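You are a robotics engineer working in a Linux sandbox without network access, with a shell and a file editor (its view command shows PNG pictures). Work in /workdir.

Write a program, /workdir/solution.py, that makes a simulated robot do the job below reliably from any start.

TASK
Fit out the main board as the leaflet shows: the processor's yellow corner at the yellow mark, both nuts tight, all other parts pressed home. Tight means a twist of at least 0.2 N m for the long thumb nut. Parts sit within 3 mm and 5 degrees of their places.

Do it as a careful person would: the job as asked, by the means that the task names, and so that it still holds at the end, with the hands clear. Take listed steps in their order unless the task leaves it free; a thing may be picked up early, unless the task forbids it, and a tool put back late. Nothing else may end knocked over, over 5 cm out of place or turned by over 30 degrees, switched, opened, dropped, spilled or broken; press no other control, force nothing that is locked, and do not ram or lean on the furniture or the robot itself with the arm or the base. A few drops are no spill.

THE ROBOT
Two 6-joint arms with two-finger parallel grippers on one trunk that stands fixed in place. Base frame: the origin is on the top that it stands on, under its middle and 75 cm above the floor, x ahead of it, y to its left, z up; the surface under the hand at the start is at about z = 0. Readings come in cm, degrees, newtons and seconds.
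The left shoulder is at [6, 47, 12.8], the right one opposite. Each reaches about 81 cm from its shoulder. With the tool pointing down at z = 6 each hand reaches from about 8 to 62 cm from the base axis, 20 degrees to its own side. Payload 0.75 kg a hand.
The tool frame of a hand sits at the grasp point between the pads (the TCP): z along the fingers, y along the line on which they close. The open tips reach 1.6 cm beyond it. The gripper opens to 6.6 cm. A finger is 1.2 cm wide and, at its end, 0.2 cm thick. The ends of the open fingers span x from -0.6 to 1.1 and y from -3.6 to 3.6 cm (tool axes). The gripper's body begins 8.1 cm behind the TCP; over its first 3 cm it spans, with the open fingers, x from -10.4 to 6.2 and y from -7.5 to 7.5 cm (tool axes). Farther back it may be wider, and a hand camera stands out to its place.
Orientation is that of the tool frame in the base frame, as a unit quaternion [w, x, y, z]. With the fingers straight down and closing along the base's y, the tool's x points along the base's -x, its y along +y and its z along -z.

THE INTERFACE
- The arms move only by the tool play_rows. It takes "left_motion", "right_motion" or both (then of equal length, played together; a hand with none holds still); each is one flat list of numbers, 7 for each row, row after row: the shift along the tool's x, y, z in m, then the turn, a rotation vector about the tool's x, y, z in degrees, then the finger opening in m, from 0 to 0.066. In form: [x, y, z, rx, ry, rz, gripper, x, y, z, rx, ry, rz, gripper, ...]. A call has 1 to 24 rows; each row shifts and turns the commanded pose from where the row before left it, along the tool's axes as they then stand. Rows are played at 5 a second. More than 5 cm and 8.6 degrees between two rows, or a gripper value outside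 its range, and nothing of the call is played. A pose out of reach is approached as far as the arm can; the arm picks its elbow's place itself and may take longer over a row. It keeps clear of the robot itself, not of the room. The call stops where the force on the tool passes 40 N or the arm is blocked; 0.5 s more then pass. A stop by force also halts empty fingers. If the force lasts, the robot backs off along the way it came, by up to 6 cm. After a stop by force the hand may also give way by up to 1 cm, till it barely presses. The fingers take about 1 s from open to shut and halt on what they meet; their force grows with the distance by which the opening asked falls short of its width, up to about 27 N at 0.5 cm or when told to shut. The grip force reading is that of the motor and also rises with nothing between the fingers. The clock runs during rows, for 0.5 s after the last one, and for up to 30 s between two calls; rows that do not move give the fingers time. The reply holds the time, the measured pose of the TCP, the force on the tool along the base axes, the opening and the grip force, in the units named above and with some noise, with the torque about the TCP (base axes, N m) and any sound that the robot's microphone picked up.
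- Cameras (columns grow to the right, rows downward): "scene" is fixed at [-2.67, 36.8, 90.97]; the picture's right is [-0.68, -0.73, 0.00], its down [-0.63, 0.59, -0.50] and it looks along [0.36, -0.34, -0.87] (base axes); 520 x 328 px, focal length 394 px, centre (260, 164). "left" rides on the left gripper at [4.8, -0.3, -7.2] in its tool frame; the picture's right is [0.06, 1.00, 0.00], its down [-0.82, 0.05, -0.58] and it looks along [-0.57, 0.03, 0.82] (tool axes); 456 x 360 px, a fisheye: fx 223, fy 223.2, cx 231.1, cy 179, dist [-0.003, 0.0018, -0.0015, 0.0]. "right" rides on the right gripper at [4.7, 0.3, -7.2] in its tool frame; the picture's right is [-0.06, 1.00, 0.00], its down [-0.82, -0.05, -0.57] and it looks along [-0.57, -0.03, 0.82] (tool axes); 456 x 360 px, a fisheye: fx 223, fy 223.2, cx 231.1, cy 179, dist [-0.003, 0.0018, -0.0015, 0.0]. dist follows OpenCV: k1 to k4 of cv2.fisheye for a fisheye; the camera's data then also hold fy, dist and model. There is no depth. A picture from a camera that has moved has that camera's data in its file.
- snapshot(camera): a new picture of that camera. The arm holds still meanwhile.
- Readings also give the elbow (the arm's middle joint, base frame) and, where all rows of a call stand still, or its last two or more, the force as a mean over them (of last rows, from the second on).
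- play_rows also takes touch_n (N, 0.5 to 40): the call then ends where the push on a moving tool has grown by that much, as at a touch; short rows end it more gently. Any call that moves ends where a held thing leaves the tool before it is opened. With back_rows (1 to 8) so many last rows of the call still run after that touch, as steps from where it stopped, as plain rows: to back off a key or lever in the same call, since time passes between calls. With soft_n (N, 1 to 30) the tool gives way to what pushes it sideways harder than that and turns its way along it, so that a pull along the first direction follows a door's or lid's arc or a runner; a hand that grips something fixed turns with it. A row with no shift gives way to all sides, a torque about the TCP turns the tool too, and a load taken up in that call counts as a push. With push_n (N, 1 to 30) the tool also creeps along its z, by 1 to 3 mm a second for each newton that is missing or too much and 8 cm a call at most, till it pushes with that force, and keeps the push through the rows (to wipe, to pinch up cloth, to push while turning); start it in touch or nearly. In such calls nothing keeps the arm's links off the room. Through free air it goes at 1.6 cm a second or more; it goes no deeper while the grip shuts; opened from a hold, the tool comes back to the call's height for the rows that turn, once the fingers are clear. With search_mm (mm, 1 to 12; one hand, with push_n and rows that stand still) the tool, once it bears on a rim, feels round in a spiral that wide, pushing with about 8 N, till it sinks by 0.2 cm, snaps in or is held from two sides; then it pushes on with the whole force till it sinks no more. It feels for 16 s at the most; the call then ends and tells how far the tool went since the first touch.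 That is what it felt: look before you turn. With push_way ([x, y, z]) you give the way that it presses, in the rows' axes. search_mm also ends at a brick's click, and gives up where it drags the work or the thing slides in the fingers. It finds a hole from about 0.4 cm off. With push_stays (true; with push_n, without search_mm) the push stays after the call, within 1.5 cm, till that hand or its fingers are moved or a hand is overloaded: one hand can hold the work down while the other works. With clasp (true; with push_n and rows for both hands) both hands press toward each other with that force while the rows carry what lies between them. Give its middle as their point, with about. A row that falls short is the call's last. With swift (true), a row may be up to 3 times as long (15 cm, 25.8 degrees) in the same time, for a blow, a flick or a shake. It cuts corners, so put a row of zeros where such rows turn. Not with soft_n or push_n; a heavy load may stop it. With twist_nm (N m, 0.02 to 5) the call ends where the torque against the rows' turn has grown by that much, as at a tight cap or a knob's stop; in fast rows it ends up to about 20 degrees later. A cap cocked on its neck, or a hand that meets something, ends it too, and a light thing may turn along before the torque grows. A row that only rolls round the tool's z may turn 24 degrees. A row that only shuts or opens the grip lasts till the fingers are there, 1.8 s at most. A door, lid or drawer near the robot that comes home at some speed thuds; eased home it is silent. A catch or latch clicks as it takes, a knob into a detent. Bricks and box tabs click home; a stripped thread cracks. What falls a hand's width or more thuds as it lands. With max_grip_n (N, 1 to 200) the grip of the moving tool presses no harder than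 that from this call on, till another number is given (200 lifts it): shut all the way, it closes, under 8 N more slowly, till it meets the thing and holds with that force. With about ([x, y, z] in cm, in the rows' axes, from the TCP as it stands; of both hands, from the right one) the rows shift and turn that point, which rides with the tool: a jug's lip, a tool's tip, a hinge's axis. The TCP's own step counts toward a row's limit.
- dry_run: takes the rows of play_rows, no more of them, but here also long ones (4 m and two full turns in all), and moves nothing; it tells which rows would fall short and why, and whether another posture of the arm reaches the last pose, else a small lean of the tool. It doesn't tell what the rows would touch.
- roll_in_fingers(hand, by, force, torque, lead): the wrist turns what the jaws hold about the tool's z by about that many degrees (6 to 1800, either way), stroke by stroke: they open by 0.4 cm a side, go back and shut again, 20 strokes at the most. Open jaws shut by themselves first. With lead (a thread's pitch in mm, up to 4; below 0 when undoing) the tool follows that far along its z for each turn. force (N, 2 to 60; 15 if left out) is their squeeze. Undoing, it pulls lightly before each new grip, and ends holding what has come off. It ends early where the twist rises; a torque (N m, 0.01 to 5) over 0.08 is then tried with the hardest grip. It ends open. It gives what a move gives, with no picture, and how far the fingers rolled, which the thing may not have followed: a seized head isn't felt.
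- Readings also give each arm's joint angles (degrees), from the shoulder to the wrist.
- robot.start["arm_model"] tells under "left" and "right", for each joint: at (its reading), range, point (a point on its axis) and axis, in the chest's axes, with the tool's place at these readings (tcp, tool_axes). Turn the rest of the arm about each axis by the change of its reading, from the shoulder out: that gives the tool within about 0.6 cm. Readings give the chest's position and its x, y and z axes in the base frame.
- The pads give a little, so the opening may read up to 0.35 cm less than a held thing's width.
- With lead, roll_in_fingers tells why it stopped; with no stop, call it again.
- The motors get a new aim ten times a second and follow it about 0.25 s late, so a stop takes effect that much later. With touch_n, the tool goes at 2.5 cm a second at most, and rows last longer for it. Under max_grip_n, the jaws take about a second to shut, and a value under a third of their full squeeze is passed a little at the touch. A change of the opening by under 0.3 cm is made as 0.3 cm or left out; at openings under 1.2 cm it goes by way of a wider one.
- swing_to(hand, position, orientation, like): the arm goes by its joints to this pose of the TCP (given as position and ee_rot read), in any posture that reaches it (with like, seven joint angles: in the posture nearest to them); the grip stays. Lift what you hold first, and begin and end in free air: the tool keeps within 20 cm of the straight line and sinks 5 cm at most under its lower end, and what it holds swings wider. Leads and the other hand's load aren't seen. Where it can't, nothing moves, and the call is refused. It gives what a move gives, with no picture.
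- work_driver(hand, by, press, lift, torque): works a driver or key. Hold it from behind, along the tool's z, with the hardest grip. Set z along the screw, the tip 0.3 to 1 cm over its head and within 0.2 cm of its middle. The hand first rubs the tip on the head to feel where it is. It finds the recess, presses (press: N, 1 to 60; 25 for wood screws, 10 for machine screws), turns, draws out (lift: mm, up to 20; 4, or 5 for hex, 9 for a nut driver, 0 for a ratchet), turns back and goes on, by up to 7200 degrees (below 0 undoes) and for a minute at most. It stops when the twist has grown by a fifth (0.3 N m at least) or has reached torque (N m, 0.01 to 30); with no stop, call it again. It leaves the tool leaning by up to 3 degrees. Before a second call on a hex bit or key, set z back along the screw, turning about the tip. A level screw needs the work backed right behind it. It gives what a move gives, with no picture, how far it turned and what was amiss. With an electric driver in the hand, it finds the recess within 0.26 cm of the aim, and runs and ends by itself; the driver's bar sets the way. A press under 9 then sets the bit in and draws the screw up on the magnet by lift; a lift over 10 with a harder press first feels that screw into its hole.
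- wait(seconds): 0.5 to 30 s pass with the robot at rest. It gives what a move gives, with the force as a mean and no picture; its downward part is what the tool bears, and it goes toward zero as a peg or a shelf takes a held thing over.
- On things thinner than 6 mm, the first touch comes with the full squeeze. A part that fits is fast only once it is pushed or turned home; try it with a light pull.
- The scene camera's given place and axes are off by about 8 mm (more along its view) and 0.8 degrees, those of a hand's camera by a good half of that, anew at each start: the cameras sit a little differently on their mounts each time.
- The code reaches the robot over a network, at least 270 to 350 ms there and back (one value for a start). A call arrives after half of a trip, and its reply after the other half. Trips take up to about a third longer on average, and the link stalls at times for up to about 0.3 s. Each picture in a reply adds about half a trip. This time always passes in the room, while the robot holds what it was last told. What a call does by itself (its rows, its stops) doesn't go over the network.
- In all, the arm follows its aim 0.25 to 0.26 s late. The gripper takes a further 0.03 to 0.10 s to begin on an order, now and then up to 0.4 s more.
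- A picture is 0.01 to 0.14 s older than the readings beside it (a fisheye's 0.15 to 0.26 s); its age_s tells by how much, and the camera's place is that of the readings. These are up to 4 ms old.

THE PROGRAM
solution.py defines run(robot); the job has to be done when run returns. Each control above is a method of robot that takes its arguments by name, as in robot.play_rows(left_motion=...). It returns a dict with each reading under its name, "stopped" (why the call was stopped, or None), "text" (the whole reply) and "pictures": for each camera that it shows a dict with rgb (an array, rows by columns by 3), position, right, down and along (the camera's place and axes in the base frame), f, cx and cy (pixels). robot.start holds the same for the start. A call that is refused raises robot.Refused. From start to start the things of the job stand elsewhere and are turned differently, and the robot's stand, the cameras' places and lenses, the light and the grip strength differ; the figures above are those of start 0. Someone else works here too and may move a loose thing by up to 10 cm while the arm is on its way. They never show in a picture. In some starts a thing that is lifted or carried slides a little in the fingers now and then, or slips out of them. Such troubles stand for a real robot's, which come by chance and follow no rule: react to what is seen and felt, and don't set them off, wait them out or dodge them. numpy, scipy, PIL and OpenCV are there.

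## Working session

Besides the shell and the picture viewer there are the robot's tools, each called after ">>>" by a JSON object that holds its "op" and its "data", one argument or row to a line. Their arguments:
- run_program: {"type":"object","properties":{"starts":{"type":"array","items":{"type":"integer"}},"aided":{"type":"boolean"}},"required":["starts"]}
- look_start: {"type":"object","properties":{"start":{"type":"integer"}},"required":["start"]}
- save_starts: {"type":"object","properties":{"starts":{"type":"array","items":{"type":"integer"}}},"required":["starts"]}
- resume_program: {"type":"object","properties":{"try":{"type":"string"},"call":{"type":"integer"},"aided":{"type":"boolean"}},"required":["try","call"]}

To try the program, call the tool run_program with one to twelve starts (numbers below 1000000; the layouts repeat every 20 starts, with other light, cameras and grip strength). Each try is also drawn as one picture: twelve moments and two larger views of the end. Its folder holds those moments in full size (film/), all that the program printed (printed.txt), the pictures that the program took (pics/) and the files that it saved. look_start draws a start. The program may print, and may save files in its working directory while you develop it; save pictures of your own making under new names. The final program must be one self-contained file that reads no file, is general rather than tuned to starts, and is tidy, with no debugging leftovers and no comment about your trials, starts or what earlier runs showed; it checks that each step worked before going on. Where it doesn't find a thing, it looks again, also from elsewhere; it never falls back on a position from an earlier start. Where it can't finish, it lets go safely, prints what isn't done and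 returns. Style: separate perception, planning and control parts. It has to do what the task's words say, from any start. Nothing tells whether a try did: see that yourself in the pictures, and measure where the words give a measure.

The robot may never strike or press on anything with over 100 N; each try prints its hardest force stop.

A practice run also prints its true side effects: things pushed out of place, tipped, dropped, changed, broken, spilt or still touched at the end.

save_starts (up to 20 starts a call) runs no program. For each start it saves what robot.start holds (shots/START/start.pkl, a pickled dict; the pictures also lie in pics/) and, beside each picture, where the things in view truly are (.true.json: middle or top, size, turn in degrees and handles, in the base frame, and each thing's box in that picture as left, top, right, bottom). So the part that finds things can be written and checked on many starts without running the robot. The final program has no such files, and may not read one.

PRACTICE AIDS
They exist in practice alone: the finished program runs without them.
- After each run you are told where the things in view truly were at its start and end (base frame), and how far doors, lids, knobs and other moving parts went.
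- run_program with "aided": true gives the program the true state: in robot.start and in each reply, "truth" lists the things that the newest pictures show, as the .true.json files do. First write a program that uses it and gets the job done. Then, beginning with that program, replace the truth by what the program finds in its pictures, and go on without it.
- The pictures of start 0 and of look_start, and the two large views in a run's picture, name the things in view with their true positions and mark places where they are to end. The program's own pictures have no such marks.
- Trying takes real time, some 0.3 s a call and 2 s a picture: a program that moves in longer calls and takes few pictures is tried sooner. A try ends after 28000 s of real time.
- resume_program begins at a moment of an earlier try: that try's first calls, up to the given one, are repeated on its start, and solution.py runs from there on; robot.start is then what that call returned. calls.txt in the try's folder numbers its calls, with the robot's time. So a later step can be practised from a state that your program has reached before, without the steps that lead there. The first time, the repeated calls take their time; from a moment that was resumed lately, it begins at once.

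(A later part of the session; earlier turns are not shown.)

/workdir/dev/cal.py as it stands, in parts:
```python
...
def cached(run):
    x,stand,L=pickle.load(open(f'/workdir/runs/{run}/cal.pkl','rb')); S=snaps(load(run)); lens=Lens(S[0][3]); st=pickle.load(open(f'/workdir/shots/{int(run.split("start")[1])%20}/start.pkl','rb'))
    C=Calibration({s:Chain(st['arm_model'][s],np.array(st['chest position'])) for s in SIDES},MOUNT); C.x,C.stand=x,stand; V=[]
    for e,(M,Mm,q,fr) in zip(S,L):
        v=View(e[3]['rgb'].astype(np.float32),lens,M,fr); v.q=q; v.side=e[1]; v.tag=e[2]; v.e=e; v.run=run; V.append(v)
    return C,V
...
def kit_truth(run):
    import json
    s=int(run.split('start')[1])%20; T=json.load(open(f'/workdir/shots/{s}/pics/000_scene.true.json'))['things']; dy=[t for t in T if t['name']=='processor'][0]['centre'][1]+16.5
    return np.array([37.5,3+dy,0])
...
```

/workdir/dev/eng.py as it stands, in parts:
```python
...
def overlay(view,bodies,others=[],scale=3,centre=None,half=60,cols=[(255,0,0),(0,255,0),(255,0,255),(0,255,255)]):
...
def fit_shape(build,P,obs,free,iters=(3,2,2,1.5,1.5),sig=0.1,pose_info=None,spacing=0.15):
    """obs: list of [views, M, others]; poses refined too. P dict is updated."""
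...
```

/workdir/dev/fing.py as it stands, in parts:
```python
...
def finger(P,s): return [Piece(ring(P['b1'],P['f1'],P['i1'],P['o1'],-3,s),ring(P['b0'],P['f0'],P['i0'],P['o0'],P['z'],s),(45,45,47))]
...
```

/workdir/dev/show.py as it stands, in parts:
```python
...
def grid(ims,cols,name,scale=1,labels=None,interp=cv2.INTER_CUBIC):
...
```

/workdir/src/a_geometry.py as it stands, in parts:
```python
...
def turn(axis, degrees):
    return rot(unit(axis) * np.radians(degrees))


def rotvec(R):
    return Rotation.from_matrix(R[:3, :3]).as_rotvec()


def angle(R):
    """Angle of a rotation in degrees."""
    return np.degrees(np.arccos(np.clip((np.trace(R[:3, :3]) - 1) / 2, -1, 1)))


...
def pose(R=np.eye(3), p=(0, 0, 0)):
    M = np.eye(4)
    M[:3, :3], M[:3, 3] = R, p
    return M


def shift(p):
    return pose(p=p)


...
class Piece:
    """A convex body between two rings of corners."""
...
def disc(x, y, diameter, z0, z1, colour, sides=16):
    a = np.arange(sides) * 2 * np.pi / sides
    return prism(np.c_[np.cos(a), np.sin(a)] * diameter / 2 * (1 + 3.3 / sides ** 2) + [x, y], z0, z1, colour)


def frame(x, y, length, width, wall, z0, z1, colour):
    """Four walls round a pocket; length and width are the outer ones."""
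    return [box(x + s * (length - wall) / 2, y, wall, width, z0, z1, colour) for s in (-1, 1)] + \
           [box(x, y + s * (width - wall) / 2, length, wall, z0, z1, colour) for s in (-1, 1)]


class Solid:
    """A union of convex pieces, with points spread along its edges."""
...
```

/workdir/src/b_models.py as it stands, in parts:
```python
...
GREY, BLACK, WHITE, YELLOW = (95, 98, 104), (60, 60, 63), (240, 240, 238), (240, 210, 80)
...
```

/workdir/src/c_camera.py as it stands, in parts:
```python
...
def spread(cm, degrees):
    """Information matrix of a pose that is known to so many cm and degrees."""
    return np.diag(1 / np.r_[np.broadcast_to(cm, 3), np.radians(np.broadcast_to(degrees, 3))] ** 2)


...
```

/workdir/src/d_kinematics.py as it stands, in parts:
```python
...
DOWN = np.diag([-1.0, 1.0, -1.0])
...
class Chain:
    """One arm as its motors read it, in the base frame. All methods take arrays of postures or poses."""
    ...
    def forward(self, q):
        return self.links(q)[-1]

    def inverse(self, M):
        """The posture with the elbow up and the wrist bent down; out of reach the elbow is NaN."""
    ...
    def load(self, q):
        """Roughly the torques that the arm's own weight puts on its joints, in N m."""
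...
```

View /workdir/v/a.png

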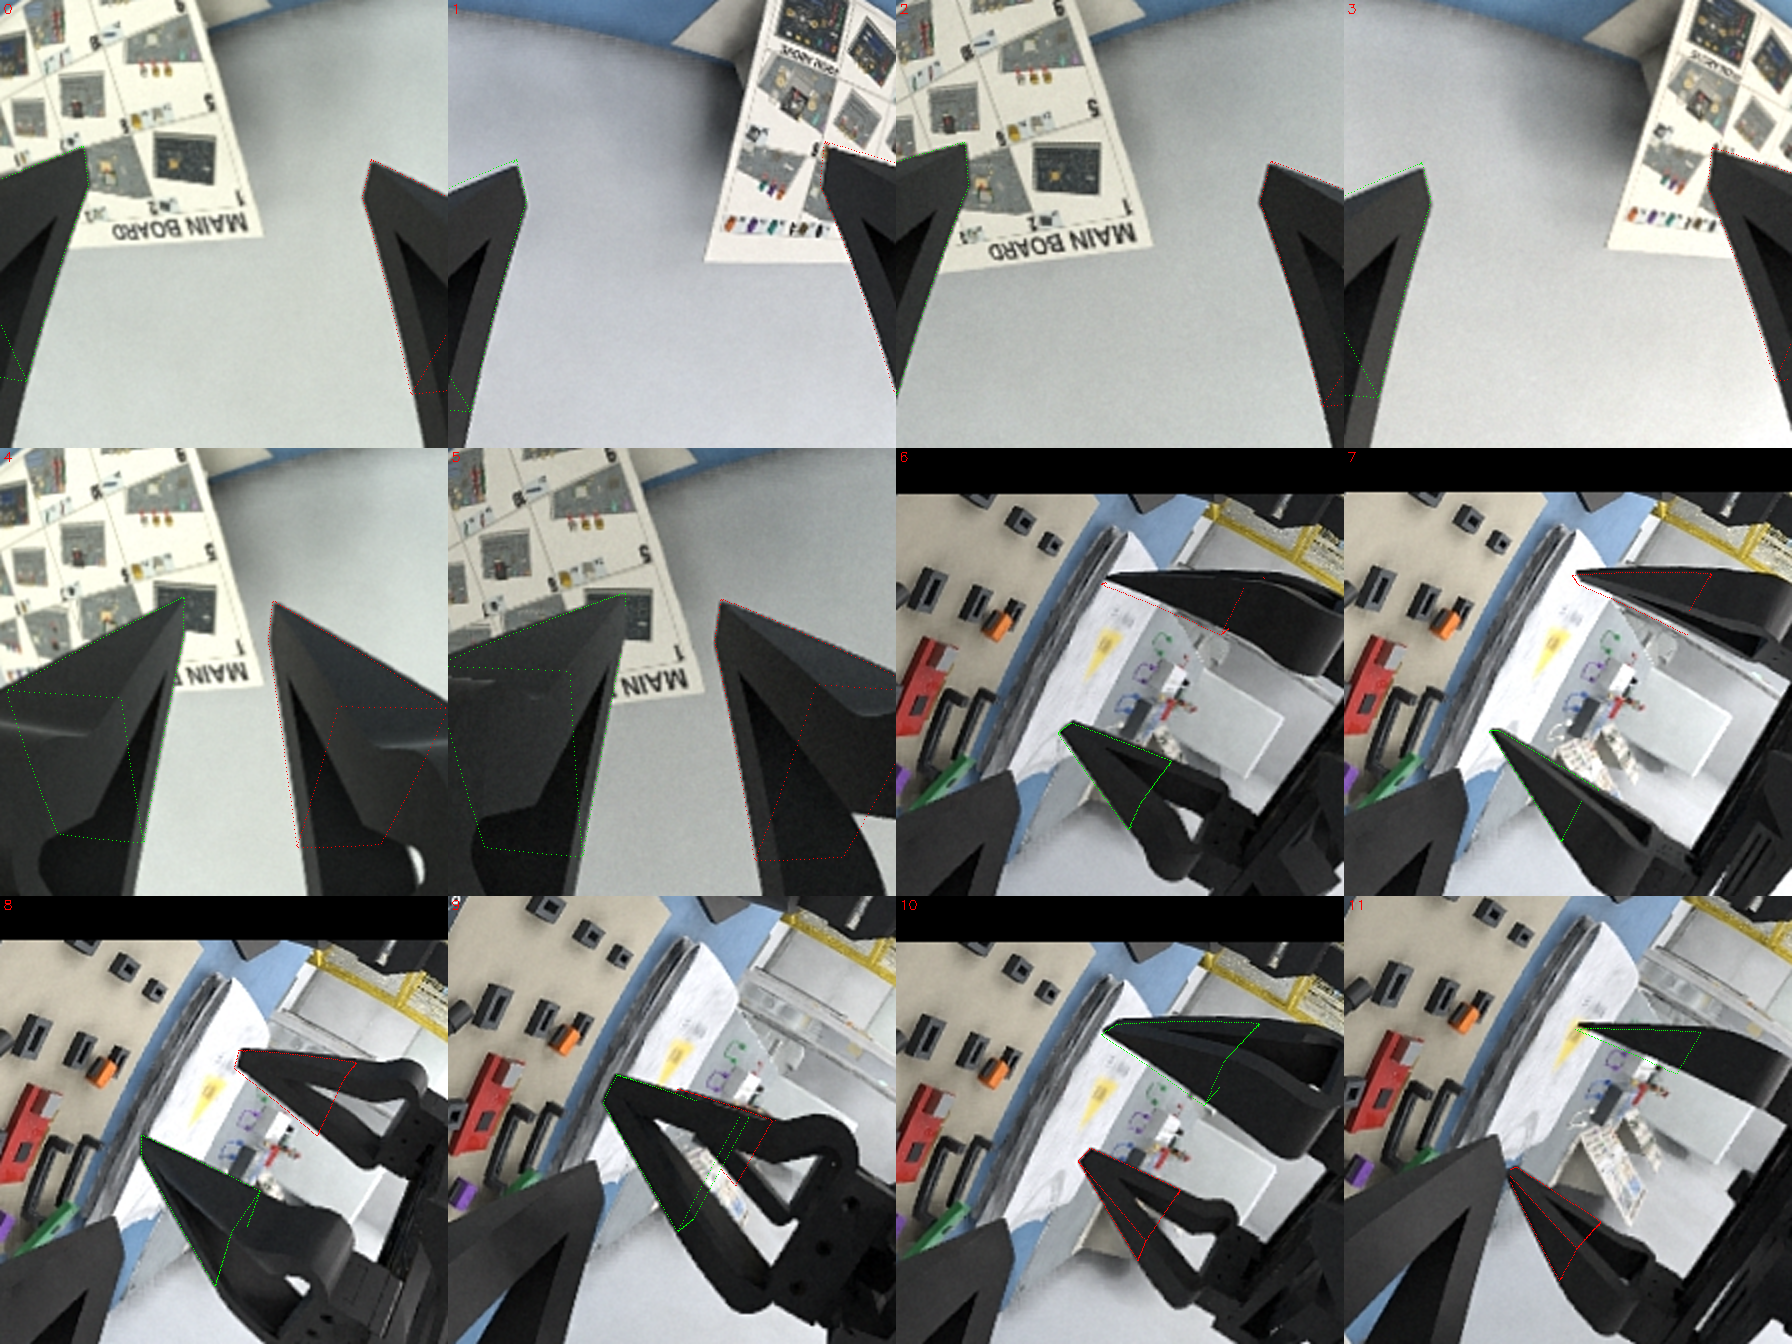

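```bash
cd /workdir/dev; cat > t6.py <<'E'
from cal import *
import json,collections
D=collections.defaultdict(list)
for s in range(20):
    o=kit_truth(f'start{s}'); seen={}
    for cam in('scene','left','right'):
        for t in json.load(open(f'/workdir/shots/{s}/pics/000_{cam}.true.json'))['things']: seen[(t['name'],tuple(t['centre']))]=t
    for t in seen.values(): c=np.array(t['centre'])-o; D[t['name']].append(f"{c[0]:.0f},{c[1]:.0f},{c[2]:.1f}/{t['tilt']}"+(f" {t['size']}" if 'shirt' in t['name'] or 'leaf' in t['name'] else ''))
for k,v in D.items():
    if 'memory' in k or k=='processor': continue
    print(k,':',' '.join(v))
C,V=cached('005_start4')
def leaf(P):
    a=np.radians(P['a']*10); u=np.array([np.sin(a),0,np.cos(a)]); n=np.array([np.cos(a),0,-np.sin(a)]); w=P['w']/2
    r=np.array([[0,-w,0],[0,w,0],u*P['l']+[0,w,0],u*P['l']+[0,-w,0]])
    return [Piece(r,r+0.3*n,WHITE)]
ims=[]
for run,M in(('005_start4',pose(turn(Z,0.8),[20.2,7.4,0])),):
    C,V=cached(run); vs=[v for v in V if v.tag in('finger','over','board') and v.e[4]['width']>6]
    P=dict(a=2.5,w=42,l=29.7); ob=[[vs,M,[(KIT,np.eye(4))]+GROUND]]
    fit_shape(leaf,P,ob,list(P),(12,10,8,6,4,3,2,2),sig=2,pose_info=spread([2,2,0.01],[0.01,0.01,5]),spacing=0.4); print(ob[0][1][:3,3],np.degrees(rotvec(ob[0][1])))
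    ims+=[overlay(v,[(Solid(leaf(P),0.4),ob[0][1])],GROUND,1) for v in vs[::2][:8]]+[overlay(v,[(Solid(leaf(P),0.4),ob[0][1])],GROUND,1) for v in vs if v.tag=='finger']
grid(ims,4,'a')
E
python t6.py
```

```text
heat sink : 10,-25,2.3/0 12,-32,2.3/0 15,-25,2.1/12 16,-30,2.1/8 10,-32,2.3/0 16,-33,2.2/6 12,-30,2.3/0 10,-33,2.3/0 12,-29,2.3/0 10,-25,2.3/0 10,-25,2.3/0 13,-25,2.3/0 14,-31,2.3/0 8,-31,2.3/0 16,-30,2.1/9 17,-33,2.1/6 15,-34,2.3/8 10,-33,2.3/0 13,-26,2.3/0 15,-29,2.2/9
processor fan : 7,-36,1.6/0 0,-32,1.6/0 -4,-29,1.6/0 2,-36,1.6/0 -0,-29,1.6/0 4,-33,1.6/0 1,-35,1.6/0 0,-32,1.6/0 -5,-35,1.6/0 -4,-31,1.6/0 -4,-30,1.6/0 0,-32,1.6/0 1,-34,1.6/0 -4,-30,1.6/0 0,-34,1.6/0 -3,-32,1.6/0 -0,-29,1.6/0 -4,-32,1.6/0 -3,-33,1.6/0 -0,-33,1.6/0
long thumb nut : 5,-16,1.8/80 2,-23,2.7/0 4,-15,1.8/80 0,-20,1.8/80 6,-16,1.8/80 2,-23,2.7/0 7,-16,1.8/80 6,-21,1.8/80 5,-17,1.8/80 2,-23,2.7/0 7,-17,1.8/80 2,-23,2.7/0 4,-17,1.8/80 2,-23,2.7/0 2,-18,2.7/0 3,-21,1.8/80 7,-18,1.8/80 2,-20,1.8/80 2,-18,2.7/0 2,-23,2.7/0 2,-18,2.7/0 1,-23,1.8/80 6,-16,1.8/80 1,-22,1.8/80 4,-18,1.8/80 2,-23,2.7/0 2,-18,2.7/0 2,-23,2.7/0 1,-18,1.8/80 6,-21,1.8/80 4,-16,1.8/80 7,-21,1.8/80 7,-18,1.8/80 3,-21,1.8/80 2,-18,2.7/0 2,-23,2.7/0 2,-18,2.7/0 2,-23,2.7/0 3,-19,1.8/80 2,-23,2.7/0
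green network card : 12,30,2.4/79 0,32,1.6/90 15,27,1.4/98 7,33,3.7/1 15,29,1.5/85 9,33,2.5/129 7,33,3.7/1 16,26,1.3/100 16,28,1.3/86 14,33,1.5/87 16,32,1.3/87 2,30,2.5/64 2,37,0.8/93 7,33,3.7/1 7,33,3.7/1 15,28,1.4/98 10,30,2.7/57 13,36,1.7/111 7,33,3.7/1 14,32,1.5/87
red sound card : 3,24,1.5/87 0,22,2.0/74 1,24,1.5/87 16,31,1.2/94 2,24,1.5/87 7,28,3.7/1 8,26,1.5/91 -0,28,1.5/87 3,24,1.5/87 7,28,3.7/1 -3,24,1.6/89 14,30,1.7/99 13,26,1.5/87 0,30,1.5/87 7,28,3.7/1 7,24,2.4/96 14,24,1.7/88 7,28,3.7/1 17,31,1.3/84 2,25,1.5/87
chipset cooler : 17,8,1.1/0 12,23,1.9/0 7,21,1.9/0 18,16,1.2/90 6,16,1.9/0 6,23,1.9/0 17,23,1.2/90 16,-1,1.2/50 16,4,1.1/3 6,17,2.0/90 17,12,1.2/90 14,23,1.9/0 16,18,1.1/3 -7,20,1.9/0 4,16,1.9/0 17,20,1.2/90 18,2,1.1/0 16,22,1.1/0 8,17,1.9/0 17,14,1.2/90
black beeper : -3,17,1.5/90 4,16,1.5/90 18,19,0.7/90 13,-2,1.5/90 17,16,0.7/90 18,21,0.7/90 -8,17,1.5/90 12,19,1.5/90 8,16,1.5/90 13,10,1.5/90 7,21,1.5/90 16,13,0.7/90 -3,17,1.5/90 17,-6,0.7/90 18,19,0.7/90 7,20,1.5/90 16,17,0.7/90 13,-3,1.5/90 13,19,1.5/90 13,6,1.5/90
orange firmware module : -3,30,1.5/90 -6,27,1.5/90 -1,31,1.5/90 10,24,1.5/90 7,31,1.5/90 13,25,1.5/90 0,25,1.5/90 10,26,1.5/90 16,35,1.1/90 -2,30,1.5/90 6,29,1.7/103 -5,35,1.5/90 2,30,1.5/90 -6,30,1.5/90 -0,30,1.5/90 -6,29,1.5/90 4,24,1.5/90 -7,26,1.5/90 -6,30,1.5/90 16,25,0.7/90
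purple security module : 10,24,1.5/90 13,29,1.5/90 -7,28,1.5/90 -1,28,1.5/90 -6,24,1.5/90 -2,29,1.5/90 16,32,0.9/55 -5,28,1.5/90 -7,26,1.5/90 5,24,1.5/90 16,25,0.8/56 2,24,1.5/90 14,32,1.5/90 16,24,0.8/57 14,28,1.5/90 -5,35,1.5/90 -4,35,1.5/90 8,24,1.5/90 -2,34,1.5/90 -6,31,1.5/90
teal flash module : 16,17,0.8/59 18,19,0.7/90 17,1,0.7/90 17,-1,0.7/90 -9,19,1.5/90 10,23,1.5/90 -0,17,1.5/90 16,12,1.1/88 0,20,1.5/90 15,22,1.3/90 -8,16,1.5/90 16,6,0.7/90 2,16,1.5/90 0,23,1.5/90 14,16,1.5/90 -4,22,1.5/90 16,-7,1.2/180 -7,21,1.5/90 15,-9,1.2/93 -6,17,1.5/90
yellow loopback plug : -22,11,0.6/90 -15,2,1.4/90 -16,29,1.4/90 -16,22,1.4/90 -21,11,0.6/90 -21,18,0.6/90 -17,28,1.4/90 -16,-2,1.4/90 -8,31,1.4/90 -14,19,1.4/90 -19,26,0.6/90 -15,10,1.4/90 -11,36,1.4/90 -22,6,0.6/90 -25,17,0.6/90 -17,22,1.4/90 -10,35,1.4/90 -24,3,0.6/90 -17,22,1.4/90 -14,8,1.4/90 -18,10,1.1/103 -16,14,1.4/90 -26,16,0.6/90 -19,18,0.6/90 -25,34,0.6/90 -20,27,0.6/90 -18,19,1.3/113 -17,-2,1.4/90 -26,-1,0.6/90 -16,11,1.4/90 -10,28,1.4/90 -16,32,1.4/90 -17,20,1.4/90 -17,6,1.4/90 -18,31,1.2/111 -15,4,1.4/90 -12,17,1.4/90 -24,-6,0.6/90 -12,7,1.4/90 -22,1,0.6/90
med px 0.343 a=2.970 w=42.178 l=30.006?
[20.42  7.64  0.31] [-0.07 -0.02  0.85]
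```

View /workdir/v/a.png

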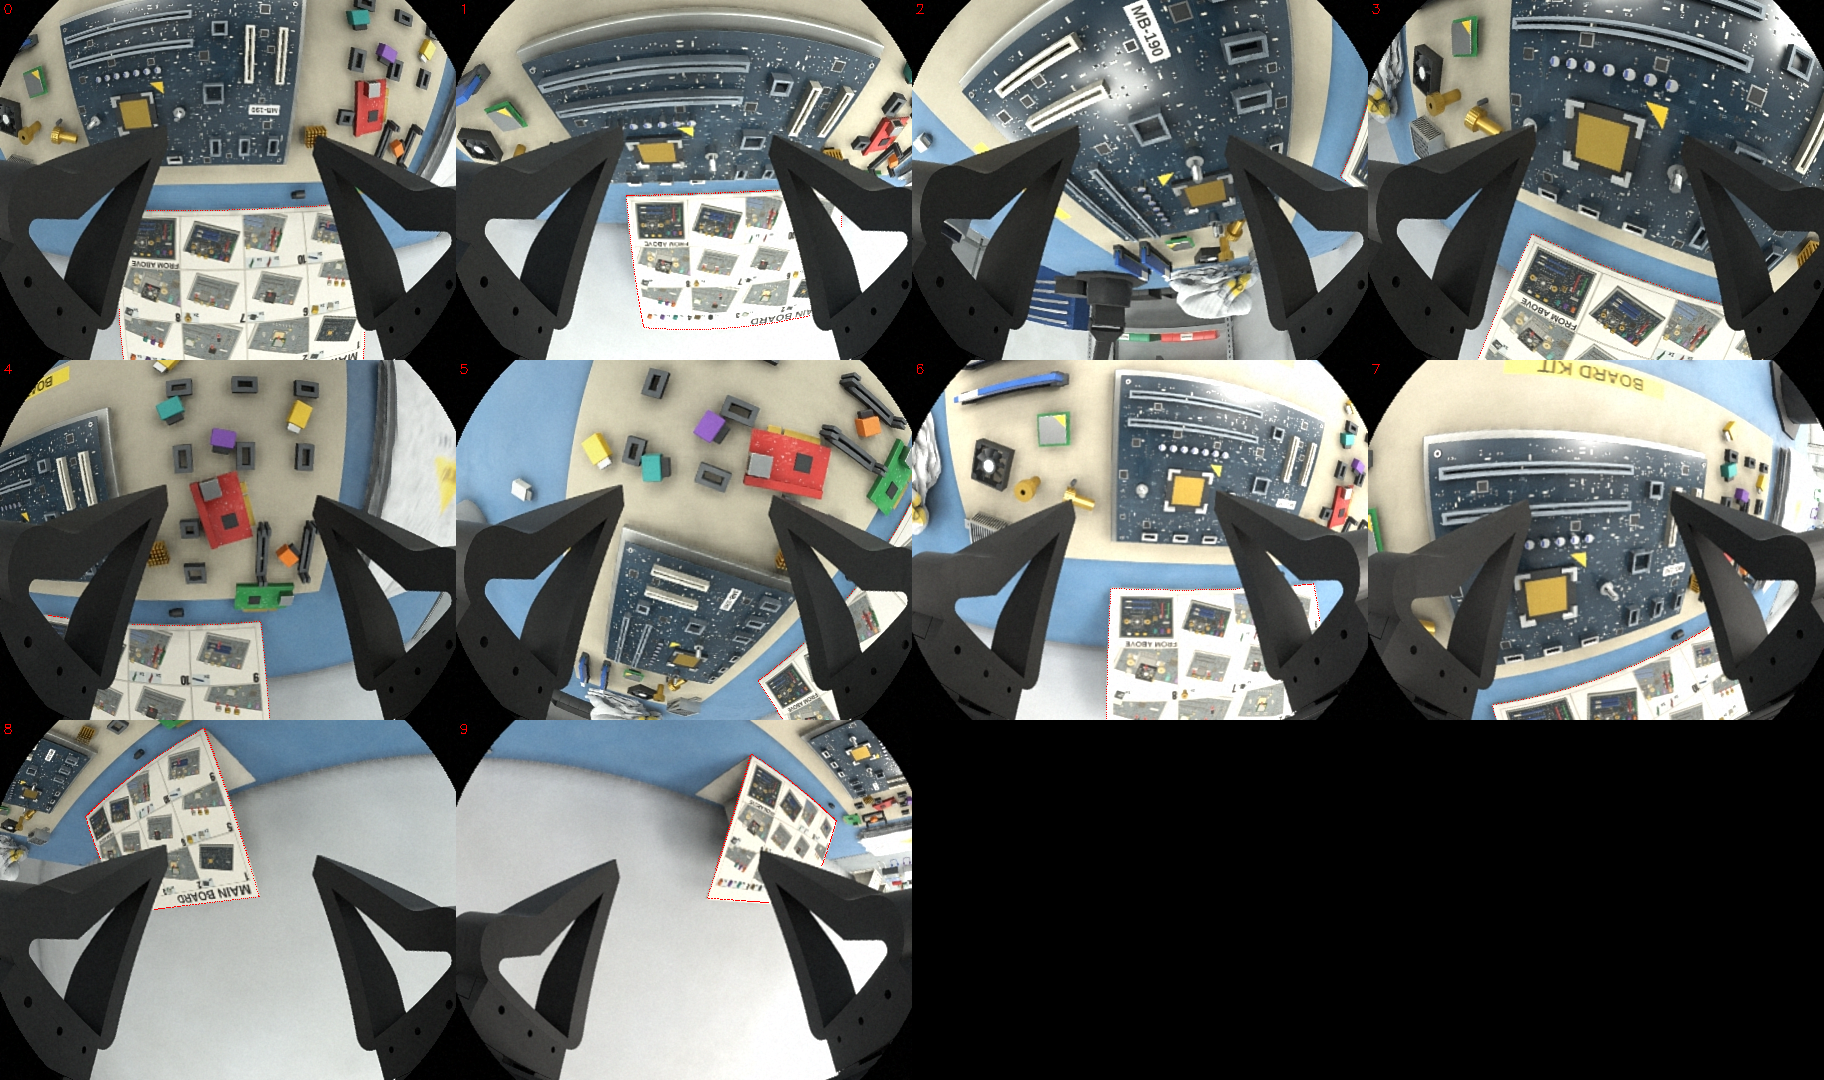

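```bash
cd /workdir
cat >> src/b_models.py <<'E'
LEAFLET = Solid([Piece(*[[(0, y, 0.3), (14.85, y, 26.35), (14.85, y, 0), (0, y, 0)] for y in (-21.1, 21.1)], WHITE)], 0.5)

# The hand, in the tool's frame. A finger's sections are z, then x from and to, then y from and to, counted from the opening.
TIP = np.array([0.35, 0, 1.58])
WIDEST = 6.6
FINGER = np.array([(1.58, -0.16, 0.86, 0.02, 0.2), (-3.0, -1.9, 1.72, 0.39, 2.07), (-4.2, -2.5, 2.6, 0.48, 2.5),
                   (-5.4, -2.9, 2.8, 0.56, 2.7), (-7.7, -2.3, 2.2, 0.6, 2.7)])
HAND_BODY = [box(0, 0, 5.2, 14.8, -10.0, -7.7, BLACK), box(-0.9, -0.2, 5.4, 4.4, -13.5, -10.0, BLACK),
             disc(0, 0, 7.6, -22.0, -13.5, BLACK, 8),
             Piece(*[[(5.7, y, -7.4), (6.5, y, -8.8), (5.2, y, -9.7), (4.3, y, -8.3)] for y in (-1.0, 1.0)], BLACK),
             Piece(*[[(-10.6, y, -9.6), (-11.8, y, -12.0), (-7.6, y, -14.0), (-3.6, y, -13.6), (-3.6, y, -11.6)]
                     for y in (-2.3, 2.3)], BLACK)]


def finger_pieces(opening, sections=FINGER):
    rings = [[[(x, s * (opening / 2 + y), z) for x, y in ((x0, y0), (x1, y0), (x1, y1), (x0, y1))]
              for z, x0, x1, y0, y1 in sections] for s in (-1, 1)]
    return [Piece(a, b, (45, 45, 47)) for finger in rings for a, b in zip(finger, finger[1:])]
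E
mv src/d_kinematics.py src/c_kinematics.py; mv src/c_camera.py src/d_camera.py
cat > src/p_arm.py <<'E'
# ======================================================================================
# Control: one arm
# ======================================================================================


def read_pose(reply, side):
    w, x, y, z = reply[side + "_ee_rot"]
    return pose(Rotation.from_quat([x, y, z, w]).as_matrix(), reply[side + "_position"])


def read_camera(picture):
    axes = np.c_[picture["right"], picture["down"], picture["along"]]
    return pose(Rotation.from_matrix(axes).as_matrix(), picture["position"])


class Arm:
    """Drives one arm through postures, allowing for the slack that friction leaves between aim and joint."""

    SLACK = np.radians([0.1, 0.6, 0.3, 0.2, 0.2, 0.2])
    LEVER = np.array([50, 50, 35, 20, 20, 5])

    def __init__(self, robot, side, chain):
        self.robot, self.side, self.chain = robot, side, chain
        self.read(robot.start)
        self.aim, self.lag = self.q.copy(), np.zeros(6)
        self.opening = WIDEST

    def read(self, reply):
        self.reply = reply
        self.q = self.chain.inverse(read_pose(reply, self.side))
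        self.width = reply[self.side + "_width"]
        self.force = np.array(reply[self.side + "_force"])

    def rows(self, aims, still):
        rows, last = [], self.chain.forward(self.aim)
        for M in self.chain.forward(np.reshape(aims, (-1, 6))):
            step, last = inv(last) @ M, M
            rows.append([*step[:3, 3] / 100, *np.degrees(rotvec(step)), self.opening / 100])
        return rows + [[0, 0, 0, 0, 0, 0, self.opening / 100]] * still

    def play(self, aims, still=1, **options):
        """Plays one row for each aim; tells whether all of them ran."""
        rows = self.rows(aims, still)
        for first in range(0, len(rows), 24):
            motion = [float(value) for row in rows[first:first + 24] for value in row]
            self.read(self.robot.play_rows(**{self.side + "_motion": motion}, **options))
            if self.reply["stopped"]:
                self.aim, self.lag = self.q.copy(), np.zeros(6)
                return False
        self.aim = np.array(aims[-1]) if len(aims) else self.aim
        return True

    def follow(self, path, pace=3.5, still=1, **options):
        """Moves through the postures of a path, at no more than pace cm a row."""
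        dense = np.vstack([np.linspace(a, b, 2 + int(np.abs(b - a).max() / 0.004))[1:]
                           for a, b in zip([self.q] + list(path), path)])
        lag, joint, aims = self.lag.copy(), self.q.copy(), []
        bias = self.aim - self.q - self.lag
        for q in dense:
            moved = np.abs(q - joint) * self.LEVER > 0.025
            lag, joint = np.where(moved, np.sign(q - joint) * self.SLACK, lag), np.where(moved, q, joint)
            aims.append(joint + lag + bias)
        aims = np.array(aims)
        aims[-1] += (dense[-1] - joint) * (lag * (dense[-1] - joint) > 0)
        poses, last, chosen = self.chain.forward(aims), self.chain.forward(self.aim), []
        for k, M in enumerate(poses[:-1]):
            if np.linalg.norm(M[:3, 3] - last[:3, 3]) > pace or angle(inv(last) @ M) > min(7, 3 * pace + 1):
                chosen, last = chosen + [k], M
        self.lag = lag
        return self.play(aims[chosen + [len(aims) - 1]], still, **options)
E
cat > solution.py <<'E'
import sys; sys.path.insert(0,'/workdir/dev')
from eng import *
def run(robot):
    log=[]
    try: run2(robot,log)
    finally: pickle.dump(log,open('log.pkl','wb'))
def run2(robot,log):
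    rng=np.random.default_rng(0); st=robot.start
    for side,sg in(('left',1),('right',-1)):
        c=Chain(st['arm_model'][side],np.array(st['chest position'])); A=Arm(robot,side,c)
        def go(M,tag,pace=3.5,still=1):
            q=c.inverse(M); q0=A.q.copy(); A.follow([q],pace,still); log.append((side,tag,q,q0,A.q.copy(),A.aim.copy(),A.lag.copy(),A.force,A.reply['time_s']))
        for P in [pose(DOWN,[36,sg*8,11]),pose(turn(X,-35*sg)@turn(Z,90)@DOWN,[44,sg*8,11]),pose(turn(Y,-45)@turn(Z,170)@DOWN,[45,sg*4,11]),pose(turn(Z,-60*sg)@DOWN,[20,sg*18,11])][:4 if sg>0 else 2]:
            go(P,'big'); go(P,'fix'); go(P,'fix'); 
            for k in range(6): go(shift(rng.normal(0,0.12,3))@P,'small',0.5)
            for k in range(2):
                go(shift([0,0,3])@P,'up',2); go(shift([0,0,0.6])@P,'down',0.8); go(P,'last',0.3)
        go(pose(DOWN,[25,sg*30,20]),'big')
E
```

```text
(no output)
```

>>> {"op": "run_program", "data": {
  "starts": [0,1]
}}

```text
start 0: the program ran to its end; ended at 159 s after 93 calls; force stops 0; side effects: none; picture: runs/007_start0/film.png
truly, at the start (base frame, cm): processor middle [33.6, -16.5, 1.9], turned -90.0 degrees; heat sink middle [47.8, -22.0, 2.3], turned -90.0 degrees; processor fan middle [44.4, -33.2, 1.6], turned 83.0 degrees; long thumb nut middle [42.2, -12.9, 1.8], turned 117.0 degrees; blue memory module middle [28.0, -22.0, 2.6], turned -90.0 degrees; long thumb nut middle [40.0, -19.7, 2.7], turned -90.0 degrees; blue memory module middle [23.4, -22.0, 2.6], turned -90.0 degrees; green network card middle [49.5, 32.8, 2.4], turned -168.0 degrees; red sound card middle [40.7, 27.3, 1.5], turned 84.0 degrees; chipset cooler middle [54.4, 10.9, 1.1], turned 148.0 degrees; black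 beeper middle [34.7, 19.7, 1.5], turned 50.0 degrees; orange firmware module middle [34.6, 32.6, 1.5], turned -106.0 degrees; purple security module middle [47.8, 26.5, 1.5], turned -114.0 degrees; teal flash module middle [53.7, 20.1, 0.8], turned 39.0 degrees; yellow loopback plug middle [15.2, 14.1, 0.6], turned -133.0 degrees; yellow loopback plug middle [22.1, 5.0, 1.4], turned 77.0 degrees
truly, at the end (base frame, cm): processor middle [33.6, -16.5, 1.9], turned -90.0 degrees; heat sink middle [47.8, -22.0, 2.3], turned -90.0 degrees; processor fan middle [44.4, -33.2, 1.6], turned 83.0 degrees; long thumb nut middle [42.2, -12.9, 1.8], turned 117.0 degrees; blue memory module middle [28.0, -22.0, 2.6], turned -90.0 degrees; long thumb nut middle [40.0, -19.7, 2.7], turned -90.0 degrees; blue memory module middle [23.4, -22.0, 2.6], turned -90.0 degrees; green network card middle [49.5, 32.8, 2.4], turned -168.0 degrees; red sound card middle [40.7, 27.3, 1.5], turned 84.0 degrees; chipset cooler middle [54.4, 10.9, 1.1], turned 148.0 degrees; black beeper middle [34.7, 19.7, 1.5], turned 50.0 degrees; orange firmware module middle [34.6, 32.6, 1.5], turned -106.0 degrees; purple security module middle [47.8, 26.5, 1.5], turned -114.0 degrees; teal flash module middle [53.7, 20.1, 0.8], turned 39.0 degrees; yellow loopback plug middle [15.2, 14.1, 0.6], turned -133.0 degrees; yellow loopback plug middle [22.1, 5.0, 1.4], turned 77.0 degrees

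start 1: the program ran to its end; ended at 164 s after 93 calls; force stops 0; side effects: none; picture: runs/007_start1/film.png
truly, at the start (base frame, cm): processor middle [33.6, -16.5, 1.9], turned -90.0 degrees; heat sink middle [49.2, -29.5, 2.3], turned 105.0 degrees; processor fan middle [37.5, -28.5, 1.6], turned -90.0 degrees; long thumb nut middle [41.1, -12.3, 1.8], turned 82.0 degrees; blue memory module middle [28.0, -22.0, 2.6], turned -90.0 degrees; long thumb nut middle [38.0, -17.3, 1.8], turned -148.0 degrees; blue memory module middle [23.4, -22.0, 2.6], turned -90.0 degrees; green network card middle [37.5, 34.5, 1.6], turned -168.0 degrees; red sound card middle [37.7, 24.8, 2.0], turned 88.0 degrees; chipset cooler middle [49.9, 25.9, 1.9], turned -124.0 degrees; black beeper middle [41.3, 18.5, 1.5], turned -23.0 degrees; orange firmware module middle [31.0, 30.4, 1.5], turned 153.0 degrees; purple security module middle [50.8, 31.8, 1.5], turned -177.0 degrees; teal flash module middle [55.0, 22.2, 0.7], turned 94.0 degrees; yellow loopback plug middle [21.2, 32.0, 1.4], turned 0.0 degrees; yellow loopback plug middle [21.5, 24.8, 1.4], turned -117.0 degrees
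truly, at the end (base frame, cm): processor middle [33.6, -16.5, 1.9], turned -90.0 degrees; heat sink middle [49.2, -29.5, 2.3], turned 105.0 degrees; processor fan middle [37.5, -28.5, 1.6], turned -90.0 degrees; long thumb nut middle [41.1, -12.3, 1.8], turned 82.0 degrees; blue memory module middle [28.0, -22.0, 2.6], turned -90.0 degrees; long thumb nut middle [38.0, -17.3, 1.8], turned -148.0 degrees; blue memory module middle [23.4, -22.0, 2.6], turned -90.0 degrees; green network card middle [37.5, 34.5, 1.6], turned -168.0 degrees; red sound card middle [37.7, 24.8, 2.0], turned 88.0 degrees; chipset cooler middle [49.9, 25.9, 1.9], turned -124.0 degrees; black beeper middle [41.3, 18.5, 1.5], turned -23.0 degrees; orange firmware module middle [31.0, 30.4, 1.5], turned 153.0 degrees; purple security module middle [50.8, 31.8, 1.5], turned -177.0 degrees; teal flash module middle [55.0, 22.2, 0.7], turned 94.0 degrees; yellow loopback plug middle [21.2, 32.0, 1.4], turned 0.0 degrees; yellow loopback plug middle [21.5, 24.8, 1.4], turned -117.0 degrees
```

```bash
cd /workdir; ls -la . src dev runs; wc -l src/*.py dev/*.py
```

```text
.:
total 44
drwxr-xr-x  9 agent agent 4096 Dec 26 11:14 .
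drwxr-xr-x 22 root  root  4096 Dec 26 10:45 ..
drwxr-xr-x  3 agent agent 4096 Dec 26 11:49 dev
drwxr-xr-x  2 agent agent 4096 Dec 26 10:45 pics
drwxr-xr-x 16 agent agent 4096 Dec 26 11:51 runs
drwxr-xr-x 22 agent agent 4096 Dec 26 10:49 shots
-rw-r--r--  1 agent agent 1074 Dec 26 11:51 solution.py
drwxr-xr-x  2 agent agent 4096 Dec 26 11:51 src
drwxr-xr-x  3 agent agent 4096 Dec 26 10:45 start0
drwxr-xr-x  2 agent agent 4096 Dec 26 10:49 v

dev:
total 16964
drwxr-xr-x 3 agent agent     4096 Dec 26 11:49 .
drwxr-xr-x 9 agent agent     4096 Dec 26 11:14 ..
drwxr-xr-x 2 agent agent     4096 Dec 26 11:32 __pycache__
-rw-r--r-- 1 agent agent     4186 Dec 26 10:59 ba.py
-rw-r--r-- 1 agent agent     5824 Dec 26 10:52 base.py
-rw-r--r-- 1 agent agent     1937 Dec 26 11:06 boardP.pkl
-rw-r--r-- 1 agent agent     2848 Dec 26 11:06 boardfit.py
-rw-r--r-- 1 agent agent     4059 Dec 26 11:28 cal.py
-rw-r--r-- 1 agent agent     4359 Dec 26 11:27 eng.py
-rw-r--r-- 1 agent agent     1674 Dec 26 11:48 fing.py
-rw-r--r-- 1 agent agent     2707 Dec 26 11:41 fix.py
-rw-r--r-- 1 agent agent     1737 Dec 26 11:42 fix2.py
-rw-r--r-- 1 agent agent      309 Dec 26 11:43 fix3.py
-rw-r--r-- 1 agent agent     2499 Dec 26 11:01 kfit.py
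-rw-r--r-- 1 agent agent     1785 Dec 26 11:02 kfit2.py
-rw-r--r-- 1 agent agent 17244623 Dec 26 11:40 other.pkl
-rw-r--r-- 1 agent agent     6843 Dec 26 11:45 partobs.pkl
-rw-r--r-- 1 agent agent     4247 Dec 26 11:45 parts.py
-rw-r--r-- 1 agent agent     1302 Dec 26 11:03 show.py
-rw-r--r-- 1 agent agent     4096 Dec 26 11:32 survey5.py
-rw-r--r-- 1 agent agent      291 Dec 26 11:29 t1.py
-rw-r--r-- 1 agent agent     1372 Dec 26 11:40 t2.py
-rw-r--r-- 1 agent agent      451 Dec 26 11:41 t3.py
-rw-r--r-- 1 agent agent      799 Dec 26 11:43 t4.py
-rw-r--r-- 1 agent agent      119 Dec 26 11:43 t5.py
-rw-r--r-- 1 agent agent     1445 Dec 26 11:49 t6.py

runs:
total 64
drwxr-xr-x 16 agent agent 4096 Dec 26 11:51 .
drwxr-xr-x  9 agent agent 4096 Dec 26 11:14 ..
drwxr-xr-x  4 agent agent 4096 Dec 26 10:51 002_start0
drwxr-xr-x  4 agent agent 4096 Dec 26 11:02 003_start0
drwxr-xr-x  4 agent agent 4096 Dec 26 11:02 003_start1
drwxr-xr-x  4 agent agent 4096 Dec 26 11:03 003_start2
drwxr-xr-x  4 agent agent 4096 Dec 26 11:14 004_start10
drwxr-xr-x  4 agent agent 4096 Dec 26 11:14 004_start12
drwxr-xr-x  4 agent agent 4096 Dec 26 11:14 004_start14
drwxr-xr-x  4 agent agent 4096 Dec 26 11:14 004_start4
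drwxr-xr-x  4 agent agent 4096 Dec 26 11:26 005_start0
drwxr-xr-x  4 agent agent 4096 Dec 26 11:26 005_start14
drwxr-xr-x  4 agent agent 4096 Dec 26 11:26 005_start4
drwxr-xr-x  4 agent agent 4096 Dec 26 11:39 006_start0
drwxr-xr-x  4 agent agent 4096 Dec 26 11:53 007_start0
drwxr-xr-x  4 agent agent 4096 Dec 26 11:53 007_start1

src:
total 52
drwxr-xr-x 2 agent agent 4096 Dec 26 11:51 .
drwxr-xr-x 9 agent agent 4096 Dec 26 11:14 ..
-rw-r--r-- 1 agent agent 7035 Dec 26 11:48 a_geometry.py
-rw-r--r-- 1 agent agent 4419 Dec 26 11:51 b_models.py
-rw-r--r-- 1 agent agent 4246 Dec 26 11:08 c_kinematics.py
-rw-r--r-- 1 agent agent 7775 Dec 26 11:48 d_camera.py
-rw-r--r-- 1 agent agent 8166 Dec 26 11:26 e_calibration.py
-rw-r--r-- 1 agent agent 3297 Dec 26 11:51 p_arm.py
  182 src/a_geometry.py
   72 src/b_models.py
   81 src/c_kinematics.py
  163 src/d_camera.py
  164 src/e_calibration.py
   70 src/p_arm.py
   70 dev/ba.py
  106 dev/base.py
   41 dev/boardfit.py
   62 dev/cal.py
   62 dev/eng.py
   26 dev/fing.py
   35 dev/fix.py
   19 dev/fix2.py
    3 dev/fix3.py
   39 dev/kfit.py
   26 dev/kfit2.py
   51 dev/parts.py
   20 dev/show.py
   66 dev/survey5.py
    6 dev/t1.py
   17 dev/t2.py
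    9 dev/t3.py
   11 dev/t4.py
    3 dev/t5.py
   23 dev/t6.py
 1427 total
```

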